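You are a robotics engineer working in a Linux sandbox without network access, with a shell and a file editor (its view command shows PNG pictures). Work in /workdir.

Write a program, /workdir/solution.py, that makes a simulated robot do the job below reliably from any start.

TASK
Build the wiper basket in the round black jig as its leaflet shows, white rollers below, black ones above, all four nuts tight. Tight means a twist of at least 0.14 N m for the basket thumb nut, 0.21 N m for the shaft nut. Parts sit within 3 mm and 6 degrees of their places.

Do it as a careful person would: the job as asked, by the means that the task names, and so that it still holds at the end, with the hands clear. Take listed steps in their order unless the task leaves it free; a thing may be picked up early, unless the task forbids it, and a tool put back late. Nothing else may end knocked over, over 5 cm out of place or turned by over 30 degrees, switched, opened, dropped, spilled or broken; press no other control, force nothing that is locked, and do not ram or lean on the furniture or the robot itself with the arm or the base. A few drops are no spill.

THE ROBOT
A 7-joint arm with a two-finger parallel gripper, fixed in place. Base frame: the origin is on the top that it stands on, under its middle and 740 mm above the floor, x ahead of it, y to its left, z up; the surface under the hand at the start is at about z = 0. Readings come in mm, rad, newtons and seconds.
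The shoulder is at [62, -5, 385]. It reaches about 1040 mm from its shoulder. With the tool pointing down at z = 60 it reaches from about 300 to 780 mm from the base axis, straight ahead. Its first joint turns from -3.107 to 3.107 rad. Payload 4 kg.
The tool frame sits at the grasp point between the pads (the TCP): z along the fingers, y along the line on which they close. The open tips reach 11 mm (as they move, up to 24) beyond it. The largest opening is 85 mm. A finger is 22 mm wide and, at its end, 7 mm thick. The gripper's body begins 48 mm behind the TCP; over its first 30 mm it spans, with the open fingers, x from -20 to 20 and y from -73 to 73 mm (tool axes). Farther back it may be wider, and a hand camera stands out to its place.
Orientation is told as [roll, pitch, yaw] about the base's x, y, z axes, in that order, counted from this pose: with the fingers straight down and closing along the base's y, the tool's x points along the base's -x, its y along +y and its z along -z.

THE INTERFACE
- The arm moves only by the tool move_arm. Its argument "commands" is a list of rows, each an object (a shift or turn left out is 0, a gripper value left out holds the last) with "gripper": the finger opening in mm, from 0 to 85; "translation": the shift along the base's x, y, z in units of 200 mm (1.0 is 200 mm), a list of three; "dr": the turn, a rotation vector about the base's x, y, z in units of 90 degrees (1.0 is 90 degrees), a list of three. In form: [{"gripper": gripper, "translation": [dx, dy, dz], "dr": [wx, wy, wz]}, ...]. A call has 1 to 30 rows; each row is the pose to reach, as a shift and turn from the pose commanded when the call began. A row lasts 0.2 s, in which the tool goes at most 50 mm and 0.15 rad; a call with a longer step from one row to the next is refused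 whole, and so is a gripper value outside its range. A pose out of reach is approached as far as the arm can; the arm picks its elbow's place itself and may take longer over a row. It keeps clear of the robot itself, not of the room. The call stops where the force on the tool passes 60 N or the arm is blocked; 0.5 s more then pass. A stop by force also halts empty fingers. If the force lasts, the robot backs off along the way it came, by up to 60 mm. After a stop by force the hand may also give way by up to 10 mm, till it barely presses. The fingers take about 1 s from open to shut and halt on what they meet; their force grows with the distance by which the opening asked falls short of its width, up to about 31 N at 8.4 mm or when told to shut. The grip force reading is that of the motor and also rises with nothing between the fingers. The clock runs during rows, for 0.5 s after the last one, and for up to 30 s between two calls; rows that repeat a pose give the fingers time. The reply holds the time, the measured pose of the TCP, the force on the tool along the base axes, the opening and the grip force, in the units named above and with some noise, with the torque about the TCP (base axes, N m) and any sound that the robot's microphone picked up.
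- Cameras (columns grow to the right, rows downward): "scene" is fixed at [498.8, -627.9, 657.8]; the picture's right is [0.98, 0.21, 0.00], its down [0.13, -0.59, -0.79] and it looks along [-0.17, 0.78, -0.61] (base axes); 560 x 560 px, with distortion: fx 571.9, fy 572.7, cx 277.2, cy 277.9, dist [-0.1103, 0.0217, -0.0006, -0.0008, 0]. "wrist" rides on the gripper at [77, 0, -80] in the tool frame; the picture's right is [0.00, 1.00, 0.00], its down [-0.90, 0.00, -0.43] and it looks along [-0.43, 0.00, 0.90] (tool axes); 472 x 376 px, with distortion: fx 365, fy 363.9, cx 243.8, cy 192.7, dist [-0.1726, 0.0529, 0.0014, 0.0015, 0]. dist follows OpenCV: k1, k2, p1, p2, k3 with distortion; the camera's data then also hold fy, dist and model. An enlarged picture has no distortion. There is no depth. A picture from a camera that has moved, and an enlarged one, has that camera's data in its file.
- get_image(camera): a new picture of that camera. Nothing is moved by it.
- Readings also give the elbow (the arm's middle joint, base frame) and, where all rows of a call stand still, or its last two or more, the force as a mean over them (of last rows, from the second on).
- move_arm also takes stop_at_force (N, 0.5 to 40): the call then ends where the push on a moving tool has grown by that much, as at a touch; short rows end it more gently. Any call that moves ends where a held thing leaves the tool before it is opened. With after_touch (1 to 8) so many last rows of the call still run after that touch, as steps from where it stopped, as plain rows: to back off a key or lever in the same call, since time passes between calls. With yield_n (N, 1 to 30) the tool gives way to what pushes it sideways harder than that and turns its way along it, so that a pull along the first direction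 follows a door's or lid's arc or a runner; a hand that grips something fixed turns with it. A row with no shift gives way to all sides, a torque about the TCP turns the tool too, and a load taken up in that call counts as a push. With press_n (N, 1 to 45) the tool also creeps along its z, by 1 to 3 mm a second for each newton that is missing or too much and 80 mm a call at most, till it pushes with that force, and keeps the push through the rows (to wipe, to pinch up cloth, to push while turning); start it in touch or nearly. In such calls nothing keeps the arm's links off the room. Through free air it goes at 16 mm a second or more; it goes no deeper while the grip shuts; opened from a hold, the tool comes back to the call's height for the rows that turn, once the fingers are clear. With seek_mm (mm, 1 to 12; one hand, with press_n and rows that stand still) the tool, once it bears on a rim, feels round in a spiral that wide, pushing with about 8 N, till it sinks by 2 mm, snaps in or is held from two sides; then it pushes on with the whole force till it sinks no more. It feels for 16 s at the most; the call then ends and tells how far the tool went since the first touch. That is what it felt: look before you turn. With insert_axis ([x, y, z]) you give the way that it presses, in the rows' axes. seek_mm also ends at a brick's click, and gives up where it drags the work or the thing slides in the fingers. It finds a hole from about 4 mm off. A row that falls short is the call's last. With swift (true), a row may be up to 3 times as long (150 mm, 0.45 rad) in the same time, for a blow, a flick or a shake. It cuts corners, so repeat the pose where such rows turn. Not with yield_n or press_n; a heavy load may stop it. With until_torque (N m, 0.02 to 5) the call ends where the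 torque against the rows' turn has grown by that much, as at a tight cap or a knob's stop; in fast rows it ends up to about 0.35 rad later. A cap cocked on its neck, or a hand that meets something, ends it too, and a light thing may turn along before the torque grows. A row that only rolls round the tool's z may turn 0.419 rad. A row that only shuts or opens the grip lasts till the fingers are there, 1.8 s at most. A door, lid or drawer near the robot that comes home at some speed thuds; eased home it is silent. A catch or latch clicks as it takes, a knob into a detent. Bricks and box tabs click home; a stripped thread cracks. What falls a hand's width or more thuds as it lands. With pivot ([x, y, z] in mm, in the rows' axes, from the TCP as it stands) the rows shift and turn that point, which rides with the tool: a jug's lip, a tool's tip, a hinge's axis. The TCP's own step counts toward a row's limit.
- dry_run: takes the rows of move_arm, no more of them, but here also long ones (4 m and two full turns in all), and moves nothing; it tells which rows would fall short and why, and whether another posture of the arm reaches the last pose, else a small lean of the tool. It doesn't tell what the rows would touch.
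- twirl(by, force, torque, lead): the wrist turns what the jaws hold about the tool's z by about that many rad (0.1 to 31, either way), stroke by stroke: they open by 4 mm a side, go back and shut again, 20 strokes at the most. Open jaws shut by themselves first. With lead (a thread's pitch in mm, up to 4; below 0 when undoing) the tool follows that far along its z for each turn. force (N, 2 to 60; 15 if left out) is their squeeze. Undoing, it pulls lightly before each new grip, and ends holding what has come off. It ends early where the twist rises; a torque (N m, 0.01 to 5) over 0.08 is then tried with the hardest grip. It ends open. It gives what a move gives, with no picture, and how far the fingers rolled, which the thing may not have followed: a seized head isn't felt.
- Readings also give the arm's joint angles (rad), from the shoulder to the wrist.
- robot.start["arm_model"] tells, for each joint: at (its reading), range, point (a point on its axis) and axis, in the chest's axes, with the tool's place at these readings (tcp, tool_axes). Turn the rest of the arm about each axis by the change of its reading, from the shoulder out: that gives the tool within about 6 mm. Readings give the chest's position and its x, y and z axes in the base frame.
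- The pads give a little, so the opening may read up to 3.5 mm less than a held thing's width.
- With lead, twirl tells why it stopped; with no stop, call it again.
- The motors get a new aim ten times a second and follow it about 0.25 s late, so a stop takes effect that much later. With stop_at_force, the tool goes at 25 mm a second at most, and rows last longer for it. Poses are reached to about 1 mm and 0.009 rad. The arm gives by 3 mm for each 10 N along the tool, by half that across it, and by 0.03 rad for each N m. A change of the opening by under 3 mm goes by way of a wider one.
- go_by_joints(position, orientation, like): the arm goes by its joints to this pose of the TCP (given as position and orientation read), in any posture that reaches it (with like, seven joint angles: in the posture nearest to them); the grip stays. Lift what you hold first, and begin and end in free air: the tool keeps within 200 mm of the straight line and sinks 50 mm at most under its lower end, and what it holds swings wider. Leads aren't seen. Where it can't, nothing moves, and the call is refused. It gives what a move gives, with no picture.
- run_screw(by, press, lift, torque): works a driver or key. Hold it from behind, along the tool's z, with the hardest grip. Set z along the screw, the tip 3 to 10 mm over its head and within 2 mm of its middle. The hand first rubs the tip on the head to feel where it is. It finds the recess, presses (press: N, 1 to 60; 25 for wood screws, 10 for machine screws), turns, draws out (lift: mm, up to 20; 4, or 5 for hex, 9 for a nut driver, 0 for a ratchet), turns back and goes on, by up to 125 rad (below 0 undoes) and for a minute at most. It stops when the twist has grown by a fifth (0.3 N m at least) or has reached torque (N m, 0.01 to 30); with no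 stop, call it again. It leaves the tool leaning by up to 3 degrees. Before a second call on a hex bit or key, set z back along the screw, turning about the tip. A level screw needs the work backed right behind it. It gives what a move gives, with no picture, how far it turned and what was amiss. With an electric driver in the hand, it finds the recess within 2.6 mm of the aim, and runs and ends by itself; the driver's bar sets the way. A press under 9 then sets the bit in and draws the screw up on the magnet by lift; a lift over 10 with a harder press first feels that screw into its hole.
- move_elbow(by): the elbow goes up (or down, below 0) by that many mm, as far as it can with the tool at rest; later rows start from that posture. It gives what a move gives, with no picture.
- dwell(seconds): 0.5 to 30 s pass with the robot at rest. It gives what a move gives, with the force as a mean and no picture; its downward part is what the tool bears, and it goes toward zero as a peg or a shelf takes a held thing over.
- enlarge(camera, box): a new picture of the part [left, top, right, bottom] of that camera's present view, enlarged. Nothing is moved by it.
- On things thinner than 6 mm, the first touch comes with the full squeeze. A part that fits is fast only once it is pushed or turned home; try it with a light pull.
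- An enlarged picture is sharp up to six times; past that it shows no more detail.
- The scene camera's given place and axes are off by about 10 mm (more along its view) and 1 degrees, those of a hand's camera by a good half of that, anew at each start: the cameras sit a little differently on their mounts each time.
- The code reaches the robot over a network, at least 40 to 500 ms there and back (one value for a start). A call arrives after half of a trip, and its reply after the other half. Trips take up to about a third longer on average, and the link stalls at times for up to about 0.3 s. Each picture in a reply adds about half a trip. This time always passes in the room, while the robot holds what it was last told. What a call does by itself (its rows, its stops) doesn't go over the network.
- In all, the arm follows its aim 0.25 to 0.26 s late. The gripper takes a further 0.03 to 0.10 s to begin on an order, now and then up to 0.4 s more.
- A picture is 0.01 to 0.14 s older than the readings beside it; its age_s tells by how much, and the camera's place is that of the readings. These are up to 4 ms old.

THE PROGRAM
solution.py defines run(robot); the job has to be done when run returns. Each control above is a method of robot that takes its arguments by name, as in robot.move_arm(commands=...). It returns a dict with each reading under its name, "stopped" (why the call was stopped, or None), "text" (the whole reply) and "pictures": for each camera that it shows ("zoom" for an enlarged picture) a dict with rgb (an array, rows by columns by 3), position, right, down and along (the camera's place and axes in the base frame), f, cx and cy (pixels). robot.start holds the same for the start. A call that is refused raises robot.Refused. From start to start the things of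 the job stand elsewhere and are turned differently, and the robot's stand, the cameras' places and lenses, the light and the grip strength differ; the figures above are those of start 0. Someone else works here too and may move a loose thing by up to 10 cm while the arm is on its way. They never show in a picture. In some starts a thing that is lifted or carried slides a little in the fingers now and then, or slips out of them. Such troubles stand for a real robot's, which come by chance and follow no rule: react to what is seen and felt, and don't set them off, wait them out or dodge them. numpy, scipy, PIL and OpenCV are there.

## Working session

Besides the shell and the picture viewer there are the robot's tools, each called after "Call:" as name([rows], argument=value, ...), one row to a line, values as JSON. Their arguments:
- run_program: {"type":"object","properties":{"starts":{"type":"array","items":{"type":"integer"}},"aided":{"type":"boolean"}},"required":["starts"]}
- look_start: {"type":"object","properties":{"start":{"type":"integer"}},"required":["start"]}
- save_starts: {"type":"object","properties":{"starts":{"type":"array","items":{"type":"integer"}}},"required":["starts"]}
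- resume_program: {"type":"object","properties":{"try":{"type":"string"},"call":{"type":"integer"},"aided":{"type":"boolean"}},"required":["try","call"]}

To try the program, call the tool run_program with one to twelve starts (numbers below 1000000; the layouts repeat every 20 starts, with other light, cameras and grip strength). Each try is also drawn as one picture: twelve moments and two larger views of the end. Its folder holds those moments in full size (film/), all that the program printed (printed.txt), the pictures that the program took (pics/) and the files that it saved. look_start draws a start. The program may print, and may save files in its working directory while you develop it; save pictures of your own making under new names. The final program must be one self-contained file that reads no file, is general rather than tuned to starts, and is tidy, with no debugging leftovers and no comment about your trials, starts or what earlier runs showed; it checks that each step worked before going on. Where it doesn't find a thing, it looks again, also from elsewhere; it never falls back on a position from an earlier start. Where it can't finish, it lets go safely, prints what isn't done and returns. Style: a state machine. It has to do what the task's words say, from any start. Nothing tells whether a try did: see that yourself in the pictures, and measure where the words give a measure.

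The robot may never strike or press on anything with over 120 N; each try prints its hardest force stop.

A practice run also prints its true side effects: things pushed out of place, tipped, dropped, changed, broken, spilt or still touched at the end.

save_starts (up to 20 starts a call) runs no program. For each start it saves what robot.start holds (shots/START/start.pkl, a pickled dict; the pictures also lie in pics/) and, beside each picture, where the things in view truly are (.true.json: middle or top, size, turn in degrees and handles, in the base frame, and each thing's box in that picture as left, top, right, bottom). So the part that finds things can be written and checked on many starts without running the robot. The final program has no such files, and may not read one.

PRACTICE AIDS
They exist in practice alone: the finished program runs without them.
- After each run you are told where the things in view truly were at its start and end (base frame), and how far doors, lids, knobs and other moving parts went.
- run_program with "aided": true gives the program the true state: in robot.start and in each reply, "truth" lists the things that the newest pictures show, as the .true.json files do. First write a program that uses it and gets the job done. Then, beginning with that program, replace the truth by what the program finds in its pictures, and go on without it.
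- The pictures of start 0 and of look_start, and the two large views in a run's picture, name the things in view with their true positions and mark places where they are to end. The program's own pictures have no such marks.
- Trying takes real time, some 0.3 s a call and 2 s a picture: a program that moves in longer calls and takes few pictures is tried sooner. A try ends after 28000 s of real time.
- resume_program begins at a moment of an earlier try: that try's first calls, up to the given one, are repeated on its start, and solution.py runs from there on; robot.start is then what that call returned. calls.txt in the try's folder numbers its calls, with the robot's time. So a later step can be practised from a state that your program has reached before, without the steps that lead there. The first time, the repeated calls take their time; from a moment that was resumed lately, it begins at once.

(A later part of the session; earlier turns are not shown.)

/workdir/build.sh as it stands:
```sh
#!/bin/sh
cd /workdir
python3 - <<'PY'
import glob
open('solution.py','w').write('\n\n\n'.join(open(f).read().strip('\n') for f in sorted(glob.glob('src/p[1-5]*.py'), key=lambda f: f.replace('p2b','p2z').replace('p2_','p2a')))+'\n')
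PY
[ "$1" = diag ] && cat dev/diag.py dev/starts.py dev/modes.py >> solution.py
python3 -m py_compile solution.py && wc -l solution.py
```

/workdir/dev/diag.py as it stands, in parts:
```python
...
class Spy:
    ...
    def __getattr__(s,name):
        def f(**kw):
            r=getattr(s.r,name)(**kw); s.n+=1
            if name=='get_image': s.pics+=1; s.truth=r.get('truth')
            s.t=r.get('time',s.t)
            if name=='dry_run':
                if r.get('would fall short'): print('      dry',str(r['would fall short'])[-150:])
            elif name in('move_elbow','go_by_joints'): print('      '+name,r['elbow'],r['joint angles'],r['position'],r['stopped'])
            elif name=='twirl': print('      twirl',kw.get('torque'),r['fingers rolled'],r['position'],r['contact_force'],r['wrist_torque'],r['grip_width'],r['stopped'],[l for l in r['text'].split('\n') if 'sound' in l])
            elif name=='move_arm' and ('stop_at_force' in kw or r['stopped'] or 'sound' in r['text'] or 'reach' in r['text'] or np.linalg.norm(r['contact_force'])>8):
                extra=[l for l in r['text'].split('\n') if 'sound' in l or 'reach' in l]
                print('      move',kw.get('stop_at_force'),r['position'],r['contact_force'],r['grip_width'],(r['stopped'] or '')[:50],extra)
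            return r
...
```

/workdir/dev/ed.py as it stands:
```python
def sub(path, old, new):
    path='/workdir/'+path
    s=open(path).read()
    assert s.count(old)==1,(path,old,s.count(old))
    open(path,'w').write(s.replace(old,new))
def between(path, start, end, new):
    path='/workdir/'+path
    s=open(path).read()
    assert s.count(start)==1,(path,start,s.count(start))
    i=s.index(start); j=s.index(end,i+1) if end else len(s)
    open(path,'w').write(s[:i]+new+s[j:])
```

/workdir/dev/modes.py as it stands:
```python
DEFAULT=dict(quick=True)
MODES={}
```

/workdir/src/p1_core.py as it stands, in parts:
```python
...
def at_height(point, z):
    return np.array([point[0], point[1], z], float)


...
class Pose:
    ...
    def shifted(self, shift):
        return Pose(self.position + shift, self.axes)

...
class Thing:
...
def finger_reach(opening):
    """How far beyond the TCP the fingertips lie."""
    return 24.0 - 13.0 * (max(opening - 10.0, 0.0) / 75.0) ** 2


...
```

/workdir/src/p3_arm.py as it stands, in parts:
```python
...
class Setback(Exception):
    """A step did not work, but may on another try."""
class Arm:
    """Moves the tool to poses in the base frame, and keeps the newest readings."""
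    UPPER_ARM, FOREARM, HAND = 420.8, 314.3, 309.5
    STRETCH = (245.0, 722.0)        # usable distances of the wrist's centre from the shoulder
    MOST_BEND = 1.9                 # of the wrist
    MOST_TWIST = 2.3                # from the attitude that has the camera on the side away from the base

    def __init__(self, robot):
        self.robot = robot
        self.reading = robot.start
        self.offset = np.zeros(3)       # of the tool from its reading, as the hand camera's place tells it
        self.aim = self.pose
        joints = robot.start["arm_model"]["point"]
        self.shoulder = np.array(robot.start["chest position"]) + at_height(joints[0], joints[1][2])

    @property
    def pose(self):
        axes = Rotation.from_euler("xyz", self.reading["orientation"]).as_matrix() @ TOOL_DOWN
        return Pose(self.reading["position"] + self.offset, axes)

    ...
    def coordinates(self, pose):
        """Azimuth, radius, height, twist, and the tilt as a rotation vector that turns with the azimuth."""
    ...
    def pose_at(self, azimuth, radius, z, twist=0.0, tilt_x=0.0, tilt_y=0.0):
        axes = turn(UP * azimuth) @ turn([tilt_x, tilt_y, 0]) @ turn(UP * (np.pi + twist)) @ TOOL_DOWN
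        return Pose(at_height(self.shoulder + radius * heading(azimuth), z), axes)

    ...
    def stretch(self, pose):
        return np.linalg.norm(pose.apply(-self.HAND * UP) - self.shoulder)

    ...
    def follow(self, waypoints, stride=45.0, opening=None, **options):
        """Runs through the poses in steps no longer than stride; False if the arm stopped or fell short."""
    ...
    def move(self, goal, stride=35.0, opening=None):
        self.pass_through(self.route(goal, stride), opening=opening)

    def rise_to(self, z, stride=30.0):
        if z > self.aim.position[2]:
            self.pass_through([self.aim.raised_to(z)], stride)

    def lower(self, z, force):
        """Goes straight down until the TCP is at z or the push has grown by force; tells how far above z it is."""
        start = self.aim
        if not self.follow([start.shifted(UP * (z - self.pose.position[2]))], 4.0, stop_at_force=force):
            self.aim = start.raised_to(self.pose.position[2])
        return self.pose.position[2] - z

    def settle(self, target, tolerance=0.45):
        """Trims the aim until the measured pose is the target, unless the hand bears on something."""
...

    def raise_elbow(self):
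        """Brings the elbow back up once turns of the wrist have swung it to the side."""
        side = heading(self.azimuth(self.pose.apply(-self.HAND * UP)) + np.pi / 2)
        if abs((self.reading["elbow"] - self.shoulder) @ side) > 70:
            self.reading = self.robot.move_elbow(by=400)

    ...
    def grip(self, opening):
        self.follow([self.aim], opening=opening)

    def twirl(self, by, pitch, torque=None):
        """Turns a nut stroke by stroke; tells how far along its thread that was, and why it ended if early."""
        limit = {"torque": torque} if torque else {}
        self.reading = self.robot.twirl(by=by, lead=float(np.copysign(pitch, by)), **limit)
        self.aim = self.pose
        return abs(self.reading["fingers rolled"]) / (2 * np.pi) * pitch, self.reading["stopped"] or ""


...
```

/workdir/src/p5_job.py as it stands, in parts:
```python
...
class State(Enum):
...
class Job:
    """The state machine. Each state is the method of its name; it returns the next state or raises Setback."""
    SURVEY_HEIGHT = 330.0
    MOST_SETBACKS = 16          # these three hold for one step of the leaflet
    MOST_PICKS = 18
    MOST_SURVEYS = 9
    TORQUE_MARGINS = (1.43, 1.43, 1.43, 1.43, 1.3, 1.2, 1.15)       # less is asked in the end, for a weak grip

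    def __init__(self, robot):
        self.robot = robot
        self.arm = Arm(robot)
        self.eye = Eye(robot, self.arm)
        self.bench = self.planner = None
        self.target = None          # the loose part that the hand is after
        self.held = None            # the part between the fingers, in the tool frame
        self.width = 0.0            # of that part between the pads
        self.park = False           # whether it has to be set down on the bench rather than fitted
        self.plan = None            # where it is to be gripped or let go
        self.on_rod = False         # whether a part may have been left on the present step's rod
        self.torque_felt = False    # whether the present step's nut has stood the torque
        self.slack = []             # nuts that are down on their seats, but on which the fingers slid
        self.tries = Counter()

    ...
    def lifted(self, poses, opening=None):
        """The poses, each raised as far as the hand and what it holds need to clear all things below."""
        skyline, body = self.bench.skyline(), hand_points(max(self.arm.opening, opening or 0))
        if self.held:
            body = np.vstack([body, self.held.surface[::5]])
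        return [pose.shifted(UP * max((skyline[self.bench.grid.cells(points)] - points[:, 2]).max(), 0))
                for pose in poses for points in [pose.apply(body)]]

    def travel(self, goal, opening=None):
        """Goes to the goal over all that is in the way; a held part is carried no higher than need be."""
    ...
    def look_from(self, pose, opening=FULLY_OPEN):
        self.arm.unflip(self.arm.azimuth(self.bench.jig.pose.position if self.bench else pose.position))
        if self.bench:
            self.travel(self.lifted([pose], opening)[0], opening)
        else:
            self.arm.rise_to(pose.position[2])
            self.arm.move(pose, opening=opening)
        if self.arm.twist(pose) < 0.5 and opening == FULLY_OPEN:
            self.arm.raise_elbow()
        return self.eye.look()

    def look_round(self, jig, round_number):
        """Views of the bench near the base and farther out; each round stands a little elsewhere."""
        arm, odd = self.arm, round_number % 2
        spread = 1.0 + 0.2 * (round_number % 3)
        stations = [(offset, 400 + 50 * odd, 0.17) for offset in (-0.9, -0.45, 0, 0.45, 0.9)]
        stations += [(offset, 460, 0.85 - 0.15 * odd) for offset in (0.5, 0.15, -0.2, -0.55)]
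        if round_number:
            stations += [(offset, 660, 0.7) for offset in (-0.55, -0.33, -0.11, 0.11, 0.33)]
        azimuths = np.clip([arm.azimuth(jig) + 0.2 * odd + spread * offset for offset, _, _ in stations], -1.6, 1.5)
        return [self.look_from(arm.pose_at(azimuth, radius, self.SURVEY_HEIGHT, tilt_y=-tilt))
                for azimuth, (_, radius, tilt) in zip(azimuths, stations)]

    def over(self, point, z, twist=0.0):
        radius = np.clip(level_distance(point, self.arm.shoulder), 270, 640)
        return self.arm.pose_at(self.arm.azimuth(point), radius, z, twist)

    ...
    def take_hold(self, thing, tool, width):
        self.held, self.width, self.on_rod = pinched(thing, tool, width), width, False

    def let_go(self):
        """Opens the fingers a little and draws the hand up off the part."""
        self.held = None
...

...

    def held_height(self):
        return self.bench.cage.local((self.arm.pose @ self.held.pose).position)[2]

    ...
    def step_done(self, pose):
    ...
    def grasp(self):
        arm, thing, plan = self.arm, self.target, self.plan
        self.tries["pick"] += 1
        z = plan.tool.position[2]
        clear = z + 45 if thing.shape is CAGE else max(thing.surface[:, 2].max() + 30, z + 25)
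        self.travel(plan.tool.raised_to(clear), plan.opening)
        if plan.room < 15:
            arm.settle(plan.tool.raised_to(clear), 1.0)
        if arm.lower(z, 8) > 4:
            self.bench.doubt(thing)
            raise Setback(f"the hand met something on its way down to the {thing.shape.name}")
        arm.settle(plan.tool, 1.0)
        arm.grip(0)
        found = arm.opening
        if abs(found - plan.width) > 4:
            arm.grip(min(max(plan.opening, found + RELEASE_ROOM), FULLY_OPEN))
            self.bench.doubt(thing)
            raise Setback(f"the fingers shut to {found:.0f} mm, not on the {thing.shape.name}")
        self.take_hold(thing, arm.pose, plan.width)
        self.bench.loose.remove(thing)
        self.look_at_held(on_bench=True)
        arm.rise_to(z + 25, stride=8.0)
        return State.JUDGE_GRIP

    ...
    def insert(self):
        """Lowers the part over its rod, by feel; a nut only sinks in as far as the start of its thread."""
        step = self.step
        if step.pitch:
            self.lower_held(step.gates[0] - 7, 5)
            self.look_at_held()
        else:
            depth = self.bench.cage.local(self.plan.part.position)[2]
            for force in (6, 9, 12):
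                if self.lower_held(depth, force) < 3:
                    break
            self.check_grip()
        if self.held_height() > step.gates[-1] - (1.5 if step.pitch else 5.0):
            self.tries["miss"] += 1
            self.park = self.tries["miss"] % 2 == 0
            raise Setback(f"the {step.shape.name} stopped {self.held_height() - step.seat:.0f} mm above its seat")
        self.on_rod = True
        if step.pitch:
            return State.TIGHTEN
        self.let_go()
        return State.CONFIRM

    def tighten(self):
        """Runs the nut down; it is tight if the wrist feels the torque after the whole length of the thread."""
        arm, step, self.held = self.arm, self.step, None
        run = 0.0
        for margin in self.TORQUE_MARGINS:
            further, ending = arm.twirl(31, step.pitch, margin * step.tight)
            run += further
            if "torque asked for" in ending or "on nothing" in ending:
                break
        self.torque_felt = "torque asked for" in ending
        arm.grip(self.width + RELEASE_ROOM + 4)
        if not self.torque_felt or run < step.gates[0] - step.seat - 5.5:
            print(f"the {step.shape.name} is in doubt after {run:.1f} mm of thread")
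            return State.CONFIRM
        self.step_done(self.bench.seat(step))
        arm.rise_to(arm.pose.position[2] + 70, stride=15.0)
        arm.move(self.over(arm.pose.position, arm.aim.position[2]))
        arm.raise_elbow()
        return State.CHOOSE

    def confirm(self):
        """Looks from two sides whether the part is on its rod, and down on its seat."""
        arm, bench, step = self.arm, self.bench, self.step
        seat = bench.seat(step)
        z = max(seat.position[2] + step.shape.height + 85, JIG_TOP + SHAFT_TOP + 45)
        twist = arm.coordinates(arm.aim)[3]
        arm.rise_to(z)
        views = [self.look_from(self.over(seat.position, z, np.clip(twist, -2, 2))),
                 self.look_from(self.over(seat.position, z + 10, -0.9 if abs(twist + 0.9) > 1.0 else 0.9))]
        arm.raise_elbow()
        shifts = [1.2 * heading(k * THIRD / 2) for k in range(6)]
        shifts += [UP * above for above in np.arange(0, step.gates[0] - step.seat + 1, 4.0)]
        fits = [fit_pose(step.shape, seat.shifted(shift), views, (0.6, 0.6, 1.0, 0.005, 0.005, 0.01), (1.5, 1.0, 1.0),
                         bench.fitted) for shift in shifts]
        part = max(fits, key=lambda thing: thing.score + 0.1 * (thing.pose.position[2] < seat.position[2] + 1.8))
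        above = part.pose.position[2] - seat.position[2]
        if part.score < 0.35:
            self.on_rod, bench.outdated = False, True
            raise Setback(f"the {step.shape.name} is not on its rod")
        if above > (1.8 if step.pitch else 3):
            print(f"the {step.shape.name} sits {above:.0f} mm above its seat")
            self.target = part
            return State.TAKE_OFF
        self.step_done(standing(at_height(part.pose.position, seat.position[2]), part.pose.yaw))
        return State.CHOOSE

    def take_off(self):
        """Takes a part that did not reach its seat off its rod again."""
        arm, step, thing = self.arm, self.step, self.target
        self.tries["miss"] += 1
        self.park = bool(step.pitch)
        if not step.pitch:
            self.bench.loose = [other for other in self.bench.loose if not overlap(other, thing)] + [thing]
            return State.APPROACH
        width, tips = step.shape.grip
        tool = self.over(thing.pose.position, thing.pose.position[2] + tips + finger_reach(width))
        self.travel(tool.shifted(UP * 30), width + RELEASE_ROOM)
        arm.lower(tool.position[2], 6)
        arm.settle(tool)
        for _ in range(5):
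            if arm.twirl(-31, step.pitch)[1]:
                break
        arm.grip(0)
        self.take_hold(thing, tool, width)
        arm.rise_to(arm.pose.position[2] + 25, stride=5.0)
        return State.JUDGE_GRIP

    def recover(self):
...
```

```bash
cd /workdir; python3 - <<'EOF'
import sys; sys.path.insert(0,'dev')
from ed import *
J='src/p5_job.py'
between(J,'    def tighten(self):','    def confirm(self):','''    def tighten(self):
        """Runs the nut down in strokes that keep the wrist well off its limits.

        It is tight if the wrist feels the torque after the whole length of the thread. Of a grip that
        keeps sliding, a smaller margin over the torque is asked in the end.
        """
        arm, step, seat = self.arm, self.step, self.bench.seat(self.step)
        thread = self.target.pose.position[2] - seat.position[2]
        start = self.tool_at_nut(at_height(self.target.pose.position, seat.position[2] + 1), self.STROKE / 2)
        opening, run = step.shape.grip[0] + RELEASE_ROOM + 2, 0.0
        if not self.held:
            self.come_down(start, opening)
        self.held = None
        self.tries["tighten"] += 1
        for stroke in range(self.MOST_STROKES):
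            if stroke:
                arm.move(start, opening=opening)
                arm.settle(start, 0.8)
            further, ending = arm.twirl(max(arm.coordinates(arm.pose)[3] + self.STROKE / 2, 0.6), step.pitch,
                                        step.tight * np.interp(stroke, (17, 23), (1.43, 1.15)))
            run += further
            if "torque asked for" in ending or "on nothing" in ending:
                break
        self.torque_felt = "torque asked for" in ending
        arm.grip(opening + 4)
        if not self.torque_felt or run < thread - 2.5:
            print(f"the {step.shape.name} is in doubt after {run:.1f} of {thread:.1f} mm of thread: {ending}")
            return State.CONFIRM
        self.step_done(seat)
        arm.rise_to(arm.pose.position[2] + 70, stride=15.0)
        arm.move(self.over(arm.pose.position, arm.aim.position[2]))
        arm.raise_elbow()
        return State.CHOOSE

''')
sub(J,'''        if above > (1.8 if step.pitch else 3):
            print(f"the {step.shape.name} sits {above:.0f} mm above its seat")
            self.target = part
            return State.TAKE_OFF
''','''        self.target = part
        if step.pitch and not self.torque_felt and self.tries["tighten"] < 3:
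            return State.TIGHTEN
        if above > (1.8 if step.pitch else 3):
            print(f"the {step.shape.name} sits {above:.0f} mm above its seat")
            return State.TAKE_OFF
''')
between(J,'''        width, tips = step.shape.grip
        tool = self.over(thing''','''        arm.grip(0)
        self.take_hold(thing, tool, width)''','''        width, tool = step.shape.grip[0], self.tool_at_nut(thing.pose.position, 0.0)
        self.come_down(tool, width + RELEASE_ROOM)
        if not any(arm.twirl(-31, step.pitch)[1] for _ in range(5)):
            raise Setback(f"the {step.shape.name} does not come off")
''')
sub(J,'''        self.take_hold(thing, tool, width)
        arm.rise_to(arm.pose.position[2] + 25, stride=5.0)
''','''        self.take_hold(thing, tool, width)
        self.tries["tighten"], self.torque_felt = 0, False
        arm.rise_to(arm.pose.position[2] + 25, stride=5.0)
''')
sub(J,'''        if step.pitch:
            return State.TIGHTEN
        self.let_go()''','''        if step.pitch:
            self.target = Thing(step.shape, self.arm.pose @ self.held.pose)
            return State.TIGHTEN
        self.let_go()''')
sub(J,'''    def held_height(self):
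''','''    def tool_at_nut(self, foot, twist):
        """The tool pose that has a nut between the pads; close to the base, the wrist has to lean outward."""
        arm, (width, tips) = self.arm, self.step.shape.grip
        attitudes = [arm.pose_at(arm.azimuth(foot), 0, 0, twist, tilt_y=lean).axes for lean in np.arange(6) / 100]
        tools = [Pose(foot + UP * tips - finger_reach(width) * axes[:, 2], axes) for axes in attitudes]
        return next((tool for tool in tools if arm.stretch(tool) > arm.STRETCH[0] + 8), tools[-1])

    def come_down(self, tool, opening):
        """Brings the open fingers down round a nut that is on its rod."""
        self.travel(tool.shifted(UP * 35), opening)
        self.arm.settle(tool.shifted(UP * 35), 1.0)
        if self.arm.lower(tool.position[2], 6) > 4:
            raise Setback(f"the hand met something on its way down to the {self.step.shape.name}")
        self.arm.settle(tool)

    def held_height(self):
''')
between(J,'    MOST_SETBACKS = 16','    def __init__(self, robot):\n        self.robot = robot\n        self.arm = Arm','''    STROKE = 2.8                # by which the wrist turns a nut before it takes a new grip
    MOST_STROKES = 26
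    MOST_SETBACKS = 16          # these three hold for one step of the leaflet
    MOST_PICKS = 18
    MOST_SURVEYS = 9

''')
sub(J,'''        else:
            self.arm.rise_to(pose.position[2])
''','''        else:
            self.arm.swing_forward()
            self.arm.rise_to(pose.position[2])
''')
sub(J,'''        azimuths = np.clip([arm.azimuth(jig) + 0.2 * odd + spread * offset for offset, _, _ in stations], -1.6, 1.5)
        return [self.look_from(arm.pose_at(azimuth, radius, self.SURVEY_HEIGHT, tilt_y=-tilt))
                for azimuth, (_, radius, tilt) in zip(azimuths, stations)]
''','''        views = []
        for offset, radius, tilt in stations:
            azimuth = np.clip(arm.azimuth(jig) + 0.2 * odd + spread * offset, -1.6, arm.MOST_AZIMUTH)
            try:
                views.append(self.look_from(arm.pose_at(azimuth, radius, self.SURVEY_HEIGHT, tilt_y=-tilt)))
            except Setback as setback:
                print(f"one view is left out: {setback}")
        return views
''')
A='src/p3_arm.py'
sub(A,'''    MOST_TWIST = 2.3                # from the attitude that has the camera on the side away from the base
''','''    MOST_TWIST = 2.3                # from the attitude that has the camera on the side away from the base
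    MOST_AZIMUTH = 1.45             # farther to the left, the raised arm comes near the post of its stand
''')
sub(A,'''    def raise_elbow(self):
''','''    def swing_forward(self):
        azimuth, *rest = self.coordinates(self.aim)
        if azimuth > self.MOST_AZIMUTH + 0.05:
            self.move(self.pose_at(self.MOST_AZIMUTH, *rest))

    def raise_elbow(self):
''')
sub(J,'''        self.plan = None
        arm.follow(self.lifted([arm.aim]), 12.0)
        arm.raise_elbow()
''','''        self.plan = None
        arm.follow(self.lifted([arm.aim]), 12.0)
        arm.raise_elbow()
''')
EOF
python3 - <<'EOF'
import re
s=open('/workdir/dev/diag.py').read()
s=s.replace("r['position'],r['contact_force'],r['wrist_torque'],r['grip_width'],r['stopped'],[l","r.get('strokes'),r['time'],r['position'],r['orientation'],r['joint angles'],r['contact_force'],r['grip_width'],r['stopped'],[l")
open('/workdir/dev/diag.py','w').write(s)
EOF
printf 'DEFAULT=dict(quick=False)\nMODES={}\n' > dev/modes.py; ./build.sh; awk 'length>120{print FILENAME": "FNR": "length}' solution.py; ./build.sh diag
```

```text
1792 solution.py
1915 solution.py
```

Call:
run_program(starts=[5000,5102,9,5207], aided=true)

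```text
start 5000: the program ran to its end; ended at 1498 s after 562 calls; force stops 0; side effects: none; picture: runs/034_start5000/film.png
truly, at the start (base frame, mm): rod cage middle [170.0, 320.0, 77.0], turned 156.0 degrees; steel spider middle [181.0, 107.0, 9.0], turned 130.0 degrees; steel spider middle [284.0, 219.0, 9.0], turned -77.0 degrees; white wiper roller middle [581.0, -160.0, 25.0], turned 26.0 degrees; white wiper roller middle [448.0, -87.0, 25.0], turned 50.0 degrees; white wiper roller middle [352.0, -225.0, 25.0], turned 58.0 degrees; black wiper roller middle [412.0, -19.0, 25.0], turned 111.0 degrees; black wiper roller middle [643.0, 23.0, 25.0], turned -17.0 degrees; black wiper roller middle [398.0, 132.0, 25.0], turned -124.0 degrees; spacer tube middle [435.0, 75.0, 19.0], turned 40.0 degrees; spreader dish middle [451.0, 172.0, 7.0], turned 120.0 degrees; basket thumb nut middle [333.0, 132.0, 8.0], turned -61.0 degrees; basket thumb nut middle [407.0, -139.0, 8.0], turned -140.0 degrees; basket thumb nut middle [324.0, -124.0, 8.0], turned 166.0 degrees; shaft nut middle [281.0, -77.0, 13.0], turned -34.0 degrees; wiper basket leaflet middle [587.0, 274.0, 133.0], turned -43.0 degrees
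truly, at the end (base frame, mm): rod cage middle [321.0, 52.0, 85.0], turned 75.0 degrees; steel spider middle [321.0, 53.0, 73.0], turned 75.0 degrees; steel spider middle [335.0, 38.0, 129.0], turned -166.0 degrees; white wiper roller middle [344.0, 3.0, 38.0], turned 15.0 degrees; white wiper roller middle [367.0, 83.0, 38.0], turned 78.0 degrees; white wiper roller middle [286.0, 62.0, 38.0], turned 111.0 degrees; black wiper roller middle [367.0, 83.0, 94.0], turned 118.0 degrees; black wiper roller middle [344.0, 3.0, 94.0], turned -89.0 degrees; black wiper roller middle [286.0, 62.0, 94.0], turned -161.0 degrees; spacer tube middle [332.0, 50.0, 101.0], turned 30.0 degrees; spreader dish middle [332.0, 49.0, 144.0], turned -132.0 degrees; basket thumb nut middle [366.0, 83.0, 134.0], turned -107.0 degrees; basket thumb nut middle [345.0, 3.0, 134.0], turned 175.0 degrees; basket thumb nut middle [286.0, 62.0, 134.0], turned 176.0 degrees; shaft nut middle [332.0, 49.0, 164.0], turned 33.0 degrees; roller peg stand middle [562.0, -25.0, 11.0], turned -45.0 degrees

start 5102: the program ran to its end; ended at 1708 s after 637 calls; force stops 0; side effects: none; picture: runs/034_start5102/film.png
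truly, at the start (base frame, mm): rod cage middle [346.0, 770.0, 77.0], turned -167.0 degrees; steel spider middle [208.0, 623.0, 9.0], turned 137.0 degrees; steel spider middle [402.0, 591.0, 9.0], turned 31.0 degrees; white wiper roller middle [307.0, 396.0, 12.0], turned -165.0 degrees; white wiper roller middle [249.0, 355.0, 25.0], turned -42.0 degrees; white wiper roller middle [221.0, 199.0, 25.0], turned -119.0 degrees; black wiper roller middle [290.0, 292.0, 25.0], turned 56.0 degrees; black wiper roller middle [271.0, 399.0, 12.0], turned -17.0 degrees; black wiper roller middle [120.0, 351.0, 25.0], turned -37.0 degrees; spacer tube middle [171.0, 214.0, 19.0], turned -2.0 degrees; spreader dish middle [417.0, 464.0, 7.0], turned -82.0 degrees; basket thumb nut middle [467.0, 353.0, 8.0], turned 19.0 degrees; basket thumb nut middle [395.0, 175.0, 8.0], turned -172.0 degrees; basket thumb nut middle [163.0, 469.0, 8.0], turned 24.0 degrees; shaft nut middle [412.0, 393.0, 13.0], turned -22.0 degrees
truly, at the end (base frame, mm): rod cage middle [264.0, 490.0, 85.0], turned 150.0 degrees; steel spider middle [264.0, 490.0, 73.0], turned 149.0 degrees; steel spider middle [264.0, 511.0, 129.0], turned 29.0 degrees; white wiper roller middle [245.0, 459.0, 38.0], turned -34.0 degrees; white wiper roller middle [318.0, 499.0, 38.0], turned -61.0 degrees; white wiper roller middle [246.0, 541.0, 38.0], turned -62.0 degrees; black wiper roller middle [246.0, 542.0, 94.0], turned 106.0 degrees; black wiper roller middle [318.0, 500.0, 94.0], turned -84.0 degrees; black wiper roller middle [246.0, 459.0, 94.0], turned -42.0 degrees; spacer tube middle [270.0, 500.0, 101.0], turned 10.0 degrees; spreader dish middle [270.0, 500.0, 144.0], turned -72.0 degrees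; basket thumb nut middle [246.0, 542.0, 134.0], turned -20.0 degrees; basket thumb nut middle [246.0, 458.0, 134.0], turned -174.0 degrees; basket thumb nut middle [318.0, 500.0, 134.0], turned -112.0 degrees; shaft nut middle [270.0, 500.0, 164.0], turned -38.0 degrees; roller peg stand middle [380.0, 285.0, 11.0], turned -90.0 degrees

start 9: the program ran to its end; ended at 1713 s after 599 calls; force stops 0; side effects: none; picture: runs/034_start9/film.png
truly, at the start (base frame, mm): rod cage middle [754.0, 285.0, 77.0], turned -150.0 degrees; steel spider middle [585.0, 428.0, 9.0], turned -64.0 degrees; steel spider middle [454.0, 354.0, 9.0], turned 147.0 degrees; white wiper roller middle [293.0, -2.0, 25.0], turned 146.0 degrees; white wiper roller middle [299.0, -121.0, 25.0], turned -49.0 degrees; white wiper roller middle [545.0, 233.0, 25.0], turned -35.0 degrees; black wiper roller middle [487.0, 204.0, 33.0], turned 148.0 degrees; black wiper roller middle [227.0, 209.0, 25.0], turned -36.0 degrees; black wiper roller middle [470.0, 111.0, 34.0], turned -130.0 degrees; spacer tube middle [287.0, 229.0, 19.0], turned 147.0 degrees; spreader dish middle [580.0, 51.0, 7.0], turned -135.0 degrees; basket thumb nut middle [317.0, 70.0, 8.0], turned 104.0 degrees; basket thumb nut middle [571.0, 193.0, 8.0], turned 101.0 degrees; basket thumb nut middle [351.0, 246.0, 8.0], turned -118.0 degrees; shaft nut middle [398.0, 49.0, 13.0], turned 55.0 degrees; lint-free wipe carton middle [491.0, -350.0, 40.0], turned -141.0 degrees
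truly, at the end (base frame, mm): rod cage middle [482.0, 154.0, 85.0], turned -136.0 degrees; steel spider middle [477.0, 174.0, 129.0], turned -16.0 degrees; steel spider middle [462.0, 160.0, 73.0], turned 105.0 degrees; white wiper roller middle [486.0, 209.0, 38.0], turned 166.0 degrees; white wiper roller middle [427.0, 151.0, 38.0], turned 22.0 degrees; white wiper roller middle [507.0, 129.0, 38.0], turned -82.0 degrees; black wiper roller middle [487.0, 209.0, 94.0], turned 169.0 degrees; black wiper roller middle [427.0, 151.0, 94.0], turned -57.0 degrees; black wiper roller middle [507.0, 129.0, 94.0], turned -148.0 degrees; spreader dish middle [473.0, 163.0, 144.0], turned 149.0 degrees; basket thumb nut middle [427.0, 151.0, 134.0], turned 105.0 degrees; basket thumb nut middle [507.0, 129.0, 134.0], turned 39.0 degrees; basket thumb nut middle [486.0, 209.0, 134.0], turned -131.0 degrees; shaft nut middle [473.0, 163.0, 164.0], turned 91.0 degrees; roller peg stand middle [400.0, -67.0, 11.0], turned -135.0 degrees; wiper basket leaflet middle [696.0, -82.0, 133.0], turned -134.0 degrees

start 5207: the program ran to its end; ended at 1902 s after 664 calls; force stops 0; side effects: none; picture: runs/034_start5207/film.png
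truly, at the start (base frame, mm): rod cage middle [415.0, 763.0, 77.0], turned -153.0 degrees; steel spider middle [236.0, 623.0, 9.0], turned -12.0 degrees; steel spider middle [403.0, 596.0, 9.0], turned 96.0 degrees; white wiper roller middle [186.0, 257.0, 25.0], turned 103.0 degrees; white wiper roller middle [315.0, 142.0, 25.0], turned 179.0 degrees; white wiper roller middle [176.0, 460.0, 12.0], turned -65.0 degrees; black wiper roller middle [260.0, 493.0, 33.0], turned -142.0 degrees; black wiper roller middle [454.0, 448.0, 25.0], turned -132.0 degrees; black wiper roller middle [379.0, 432.0, 25.0], turned 43.0 degrees; spacer tube middle [310.0, 395.0, 19.0], turned -27.0 degrees; spreader dish middle [229.0, 363.0, 7.0], turned -162.0 degrees; basket thumb nut middle [121.0, 354.0, 8.0], turned -17.0 degrees; basket thumb nut middle [400.0, 161.0, 8.0], turned 173.0 degrees; basket thumb nut middle [475.0, 256.0, 8.0], turned 134.0 degrees; shaft nut middle [279.0, 259.0, 13.0], turned -8.0 degrees; roller peg stand middle [380.0, 285.0, 11.0], turned -90.0 degrees
truly, at the end (base frame, mm): rod cage middle [264.0, 490.0, 85.0], turned 149.0 degrees; steel spider middle [264.0, 510.0, 73.0], turned 29.0 degrees; steel spider middle [264.0, 490.0, 129.0], turned 149.0 degrees; white wiper roller middle [245.0, 459.0, 38.0], turned 122.0 degrees; white wiper roller middle [247.0, 542.0, 38.0], turned -177.0 degrees; white wiper roller middle [318.0, 499.0, 38.0], turned 29.0 degrees; black wiper roller middle [246.0, 542.0, 94.0], turned -127.0 degrees; black wiper roller middle [245.0, 459.0, 94.0], turned 132.0 degrees; black wiper roller middle [317.0, 499.0, 94.0], turned -19.0 degrees; spacer tube middle [270.0, 500.0, 101.0], turned 34.0 degrees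; spreader dish middle [270.0, 500.0, 144.0], turned -145.0 degrees; basket thumb nut middle [318.0, 499.0, 134.0], turned -91.0 degrees; basket thumb nut middle [245.0, 459.0, 134.0], turned 177.0 degrees; basket thumb nut middle [247.0, 542.0, 134.0], turned 167.0 degrees; shaft nut middle [270.0, 500.0, 164.0], turned 0.0 degrees; roller peg stand middle [380.0, 285.0, 11.0], turned -90.0 degrees
```

```bash
cd /workdir && ls runs | tail -20 && for d in runs/034_*; do echo "=== $d"; wc -l $d/printed.txt; done
```

```text
028_start215
028_start216
028_start219
029_start5000
029_start5102
029_start5204
029_start5306
029_start5408
029_start5510
029_start5612
029_start5714
029_start5816
029_start5918
031_start5102
032_start5000
033_start5000
034_start5000
034_start5102
034_start5207
034_start9
=== runs/034_start5000
3379 runs/034_start5000/printed.txt
=== runs/034_start5102
3421 runs/034_start5102/printed.txt
=== runs/034_start5207
3420 runs/034_start5207/printed.txt
=== runs/034_start9
3414 runs/034_start9/printed.txt
```

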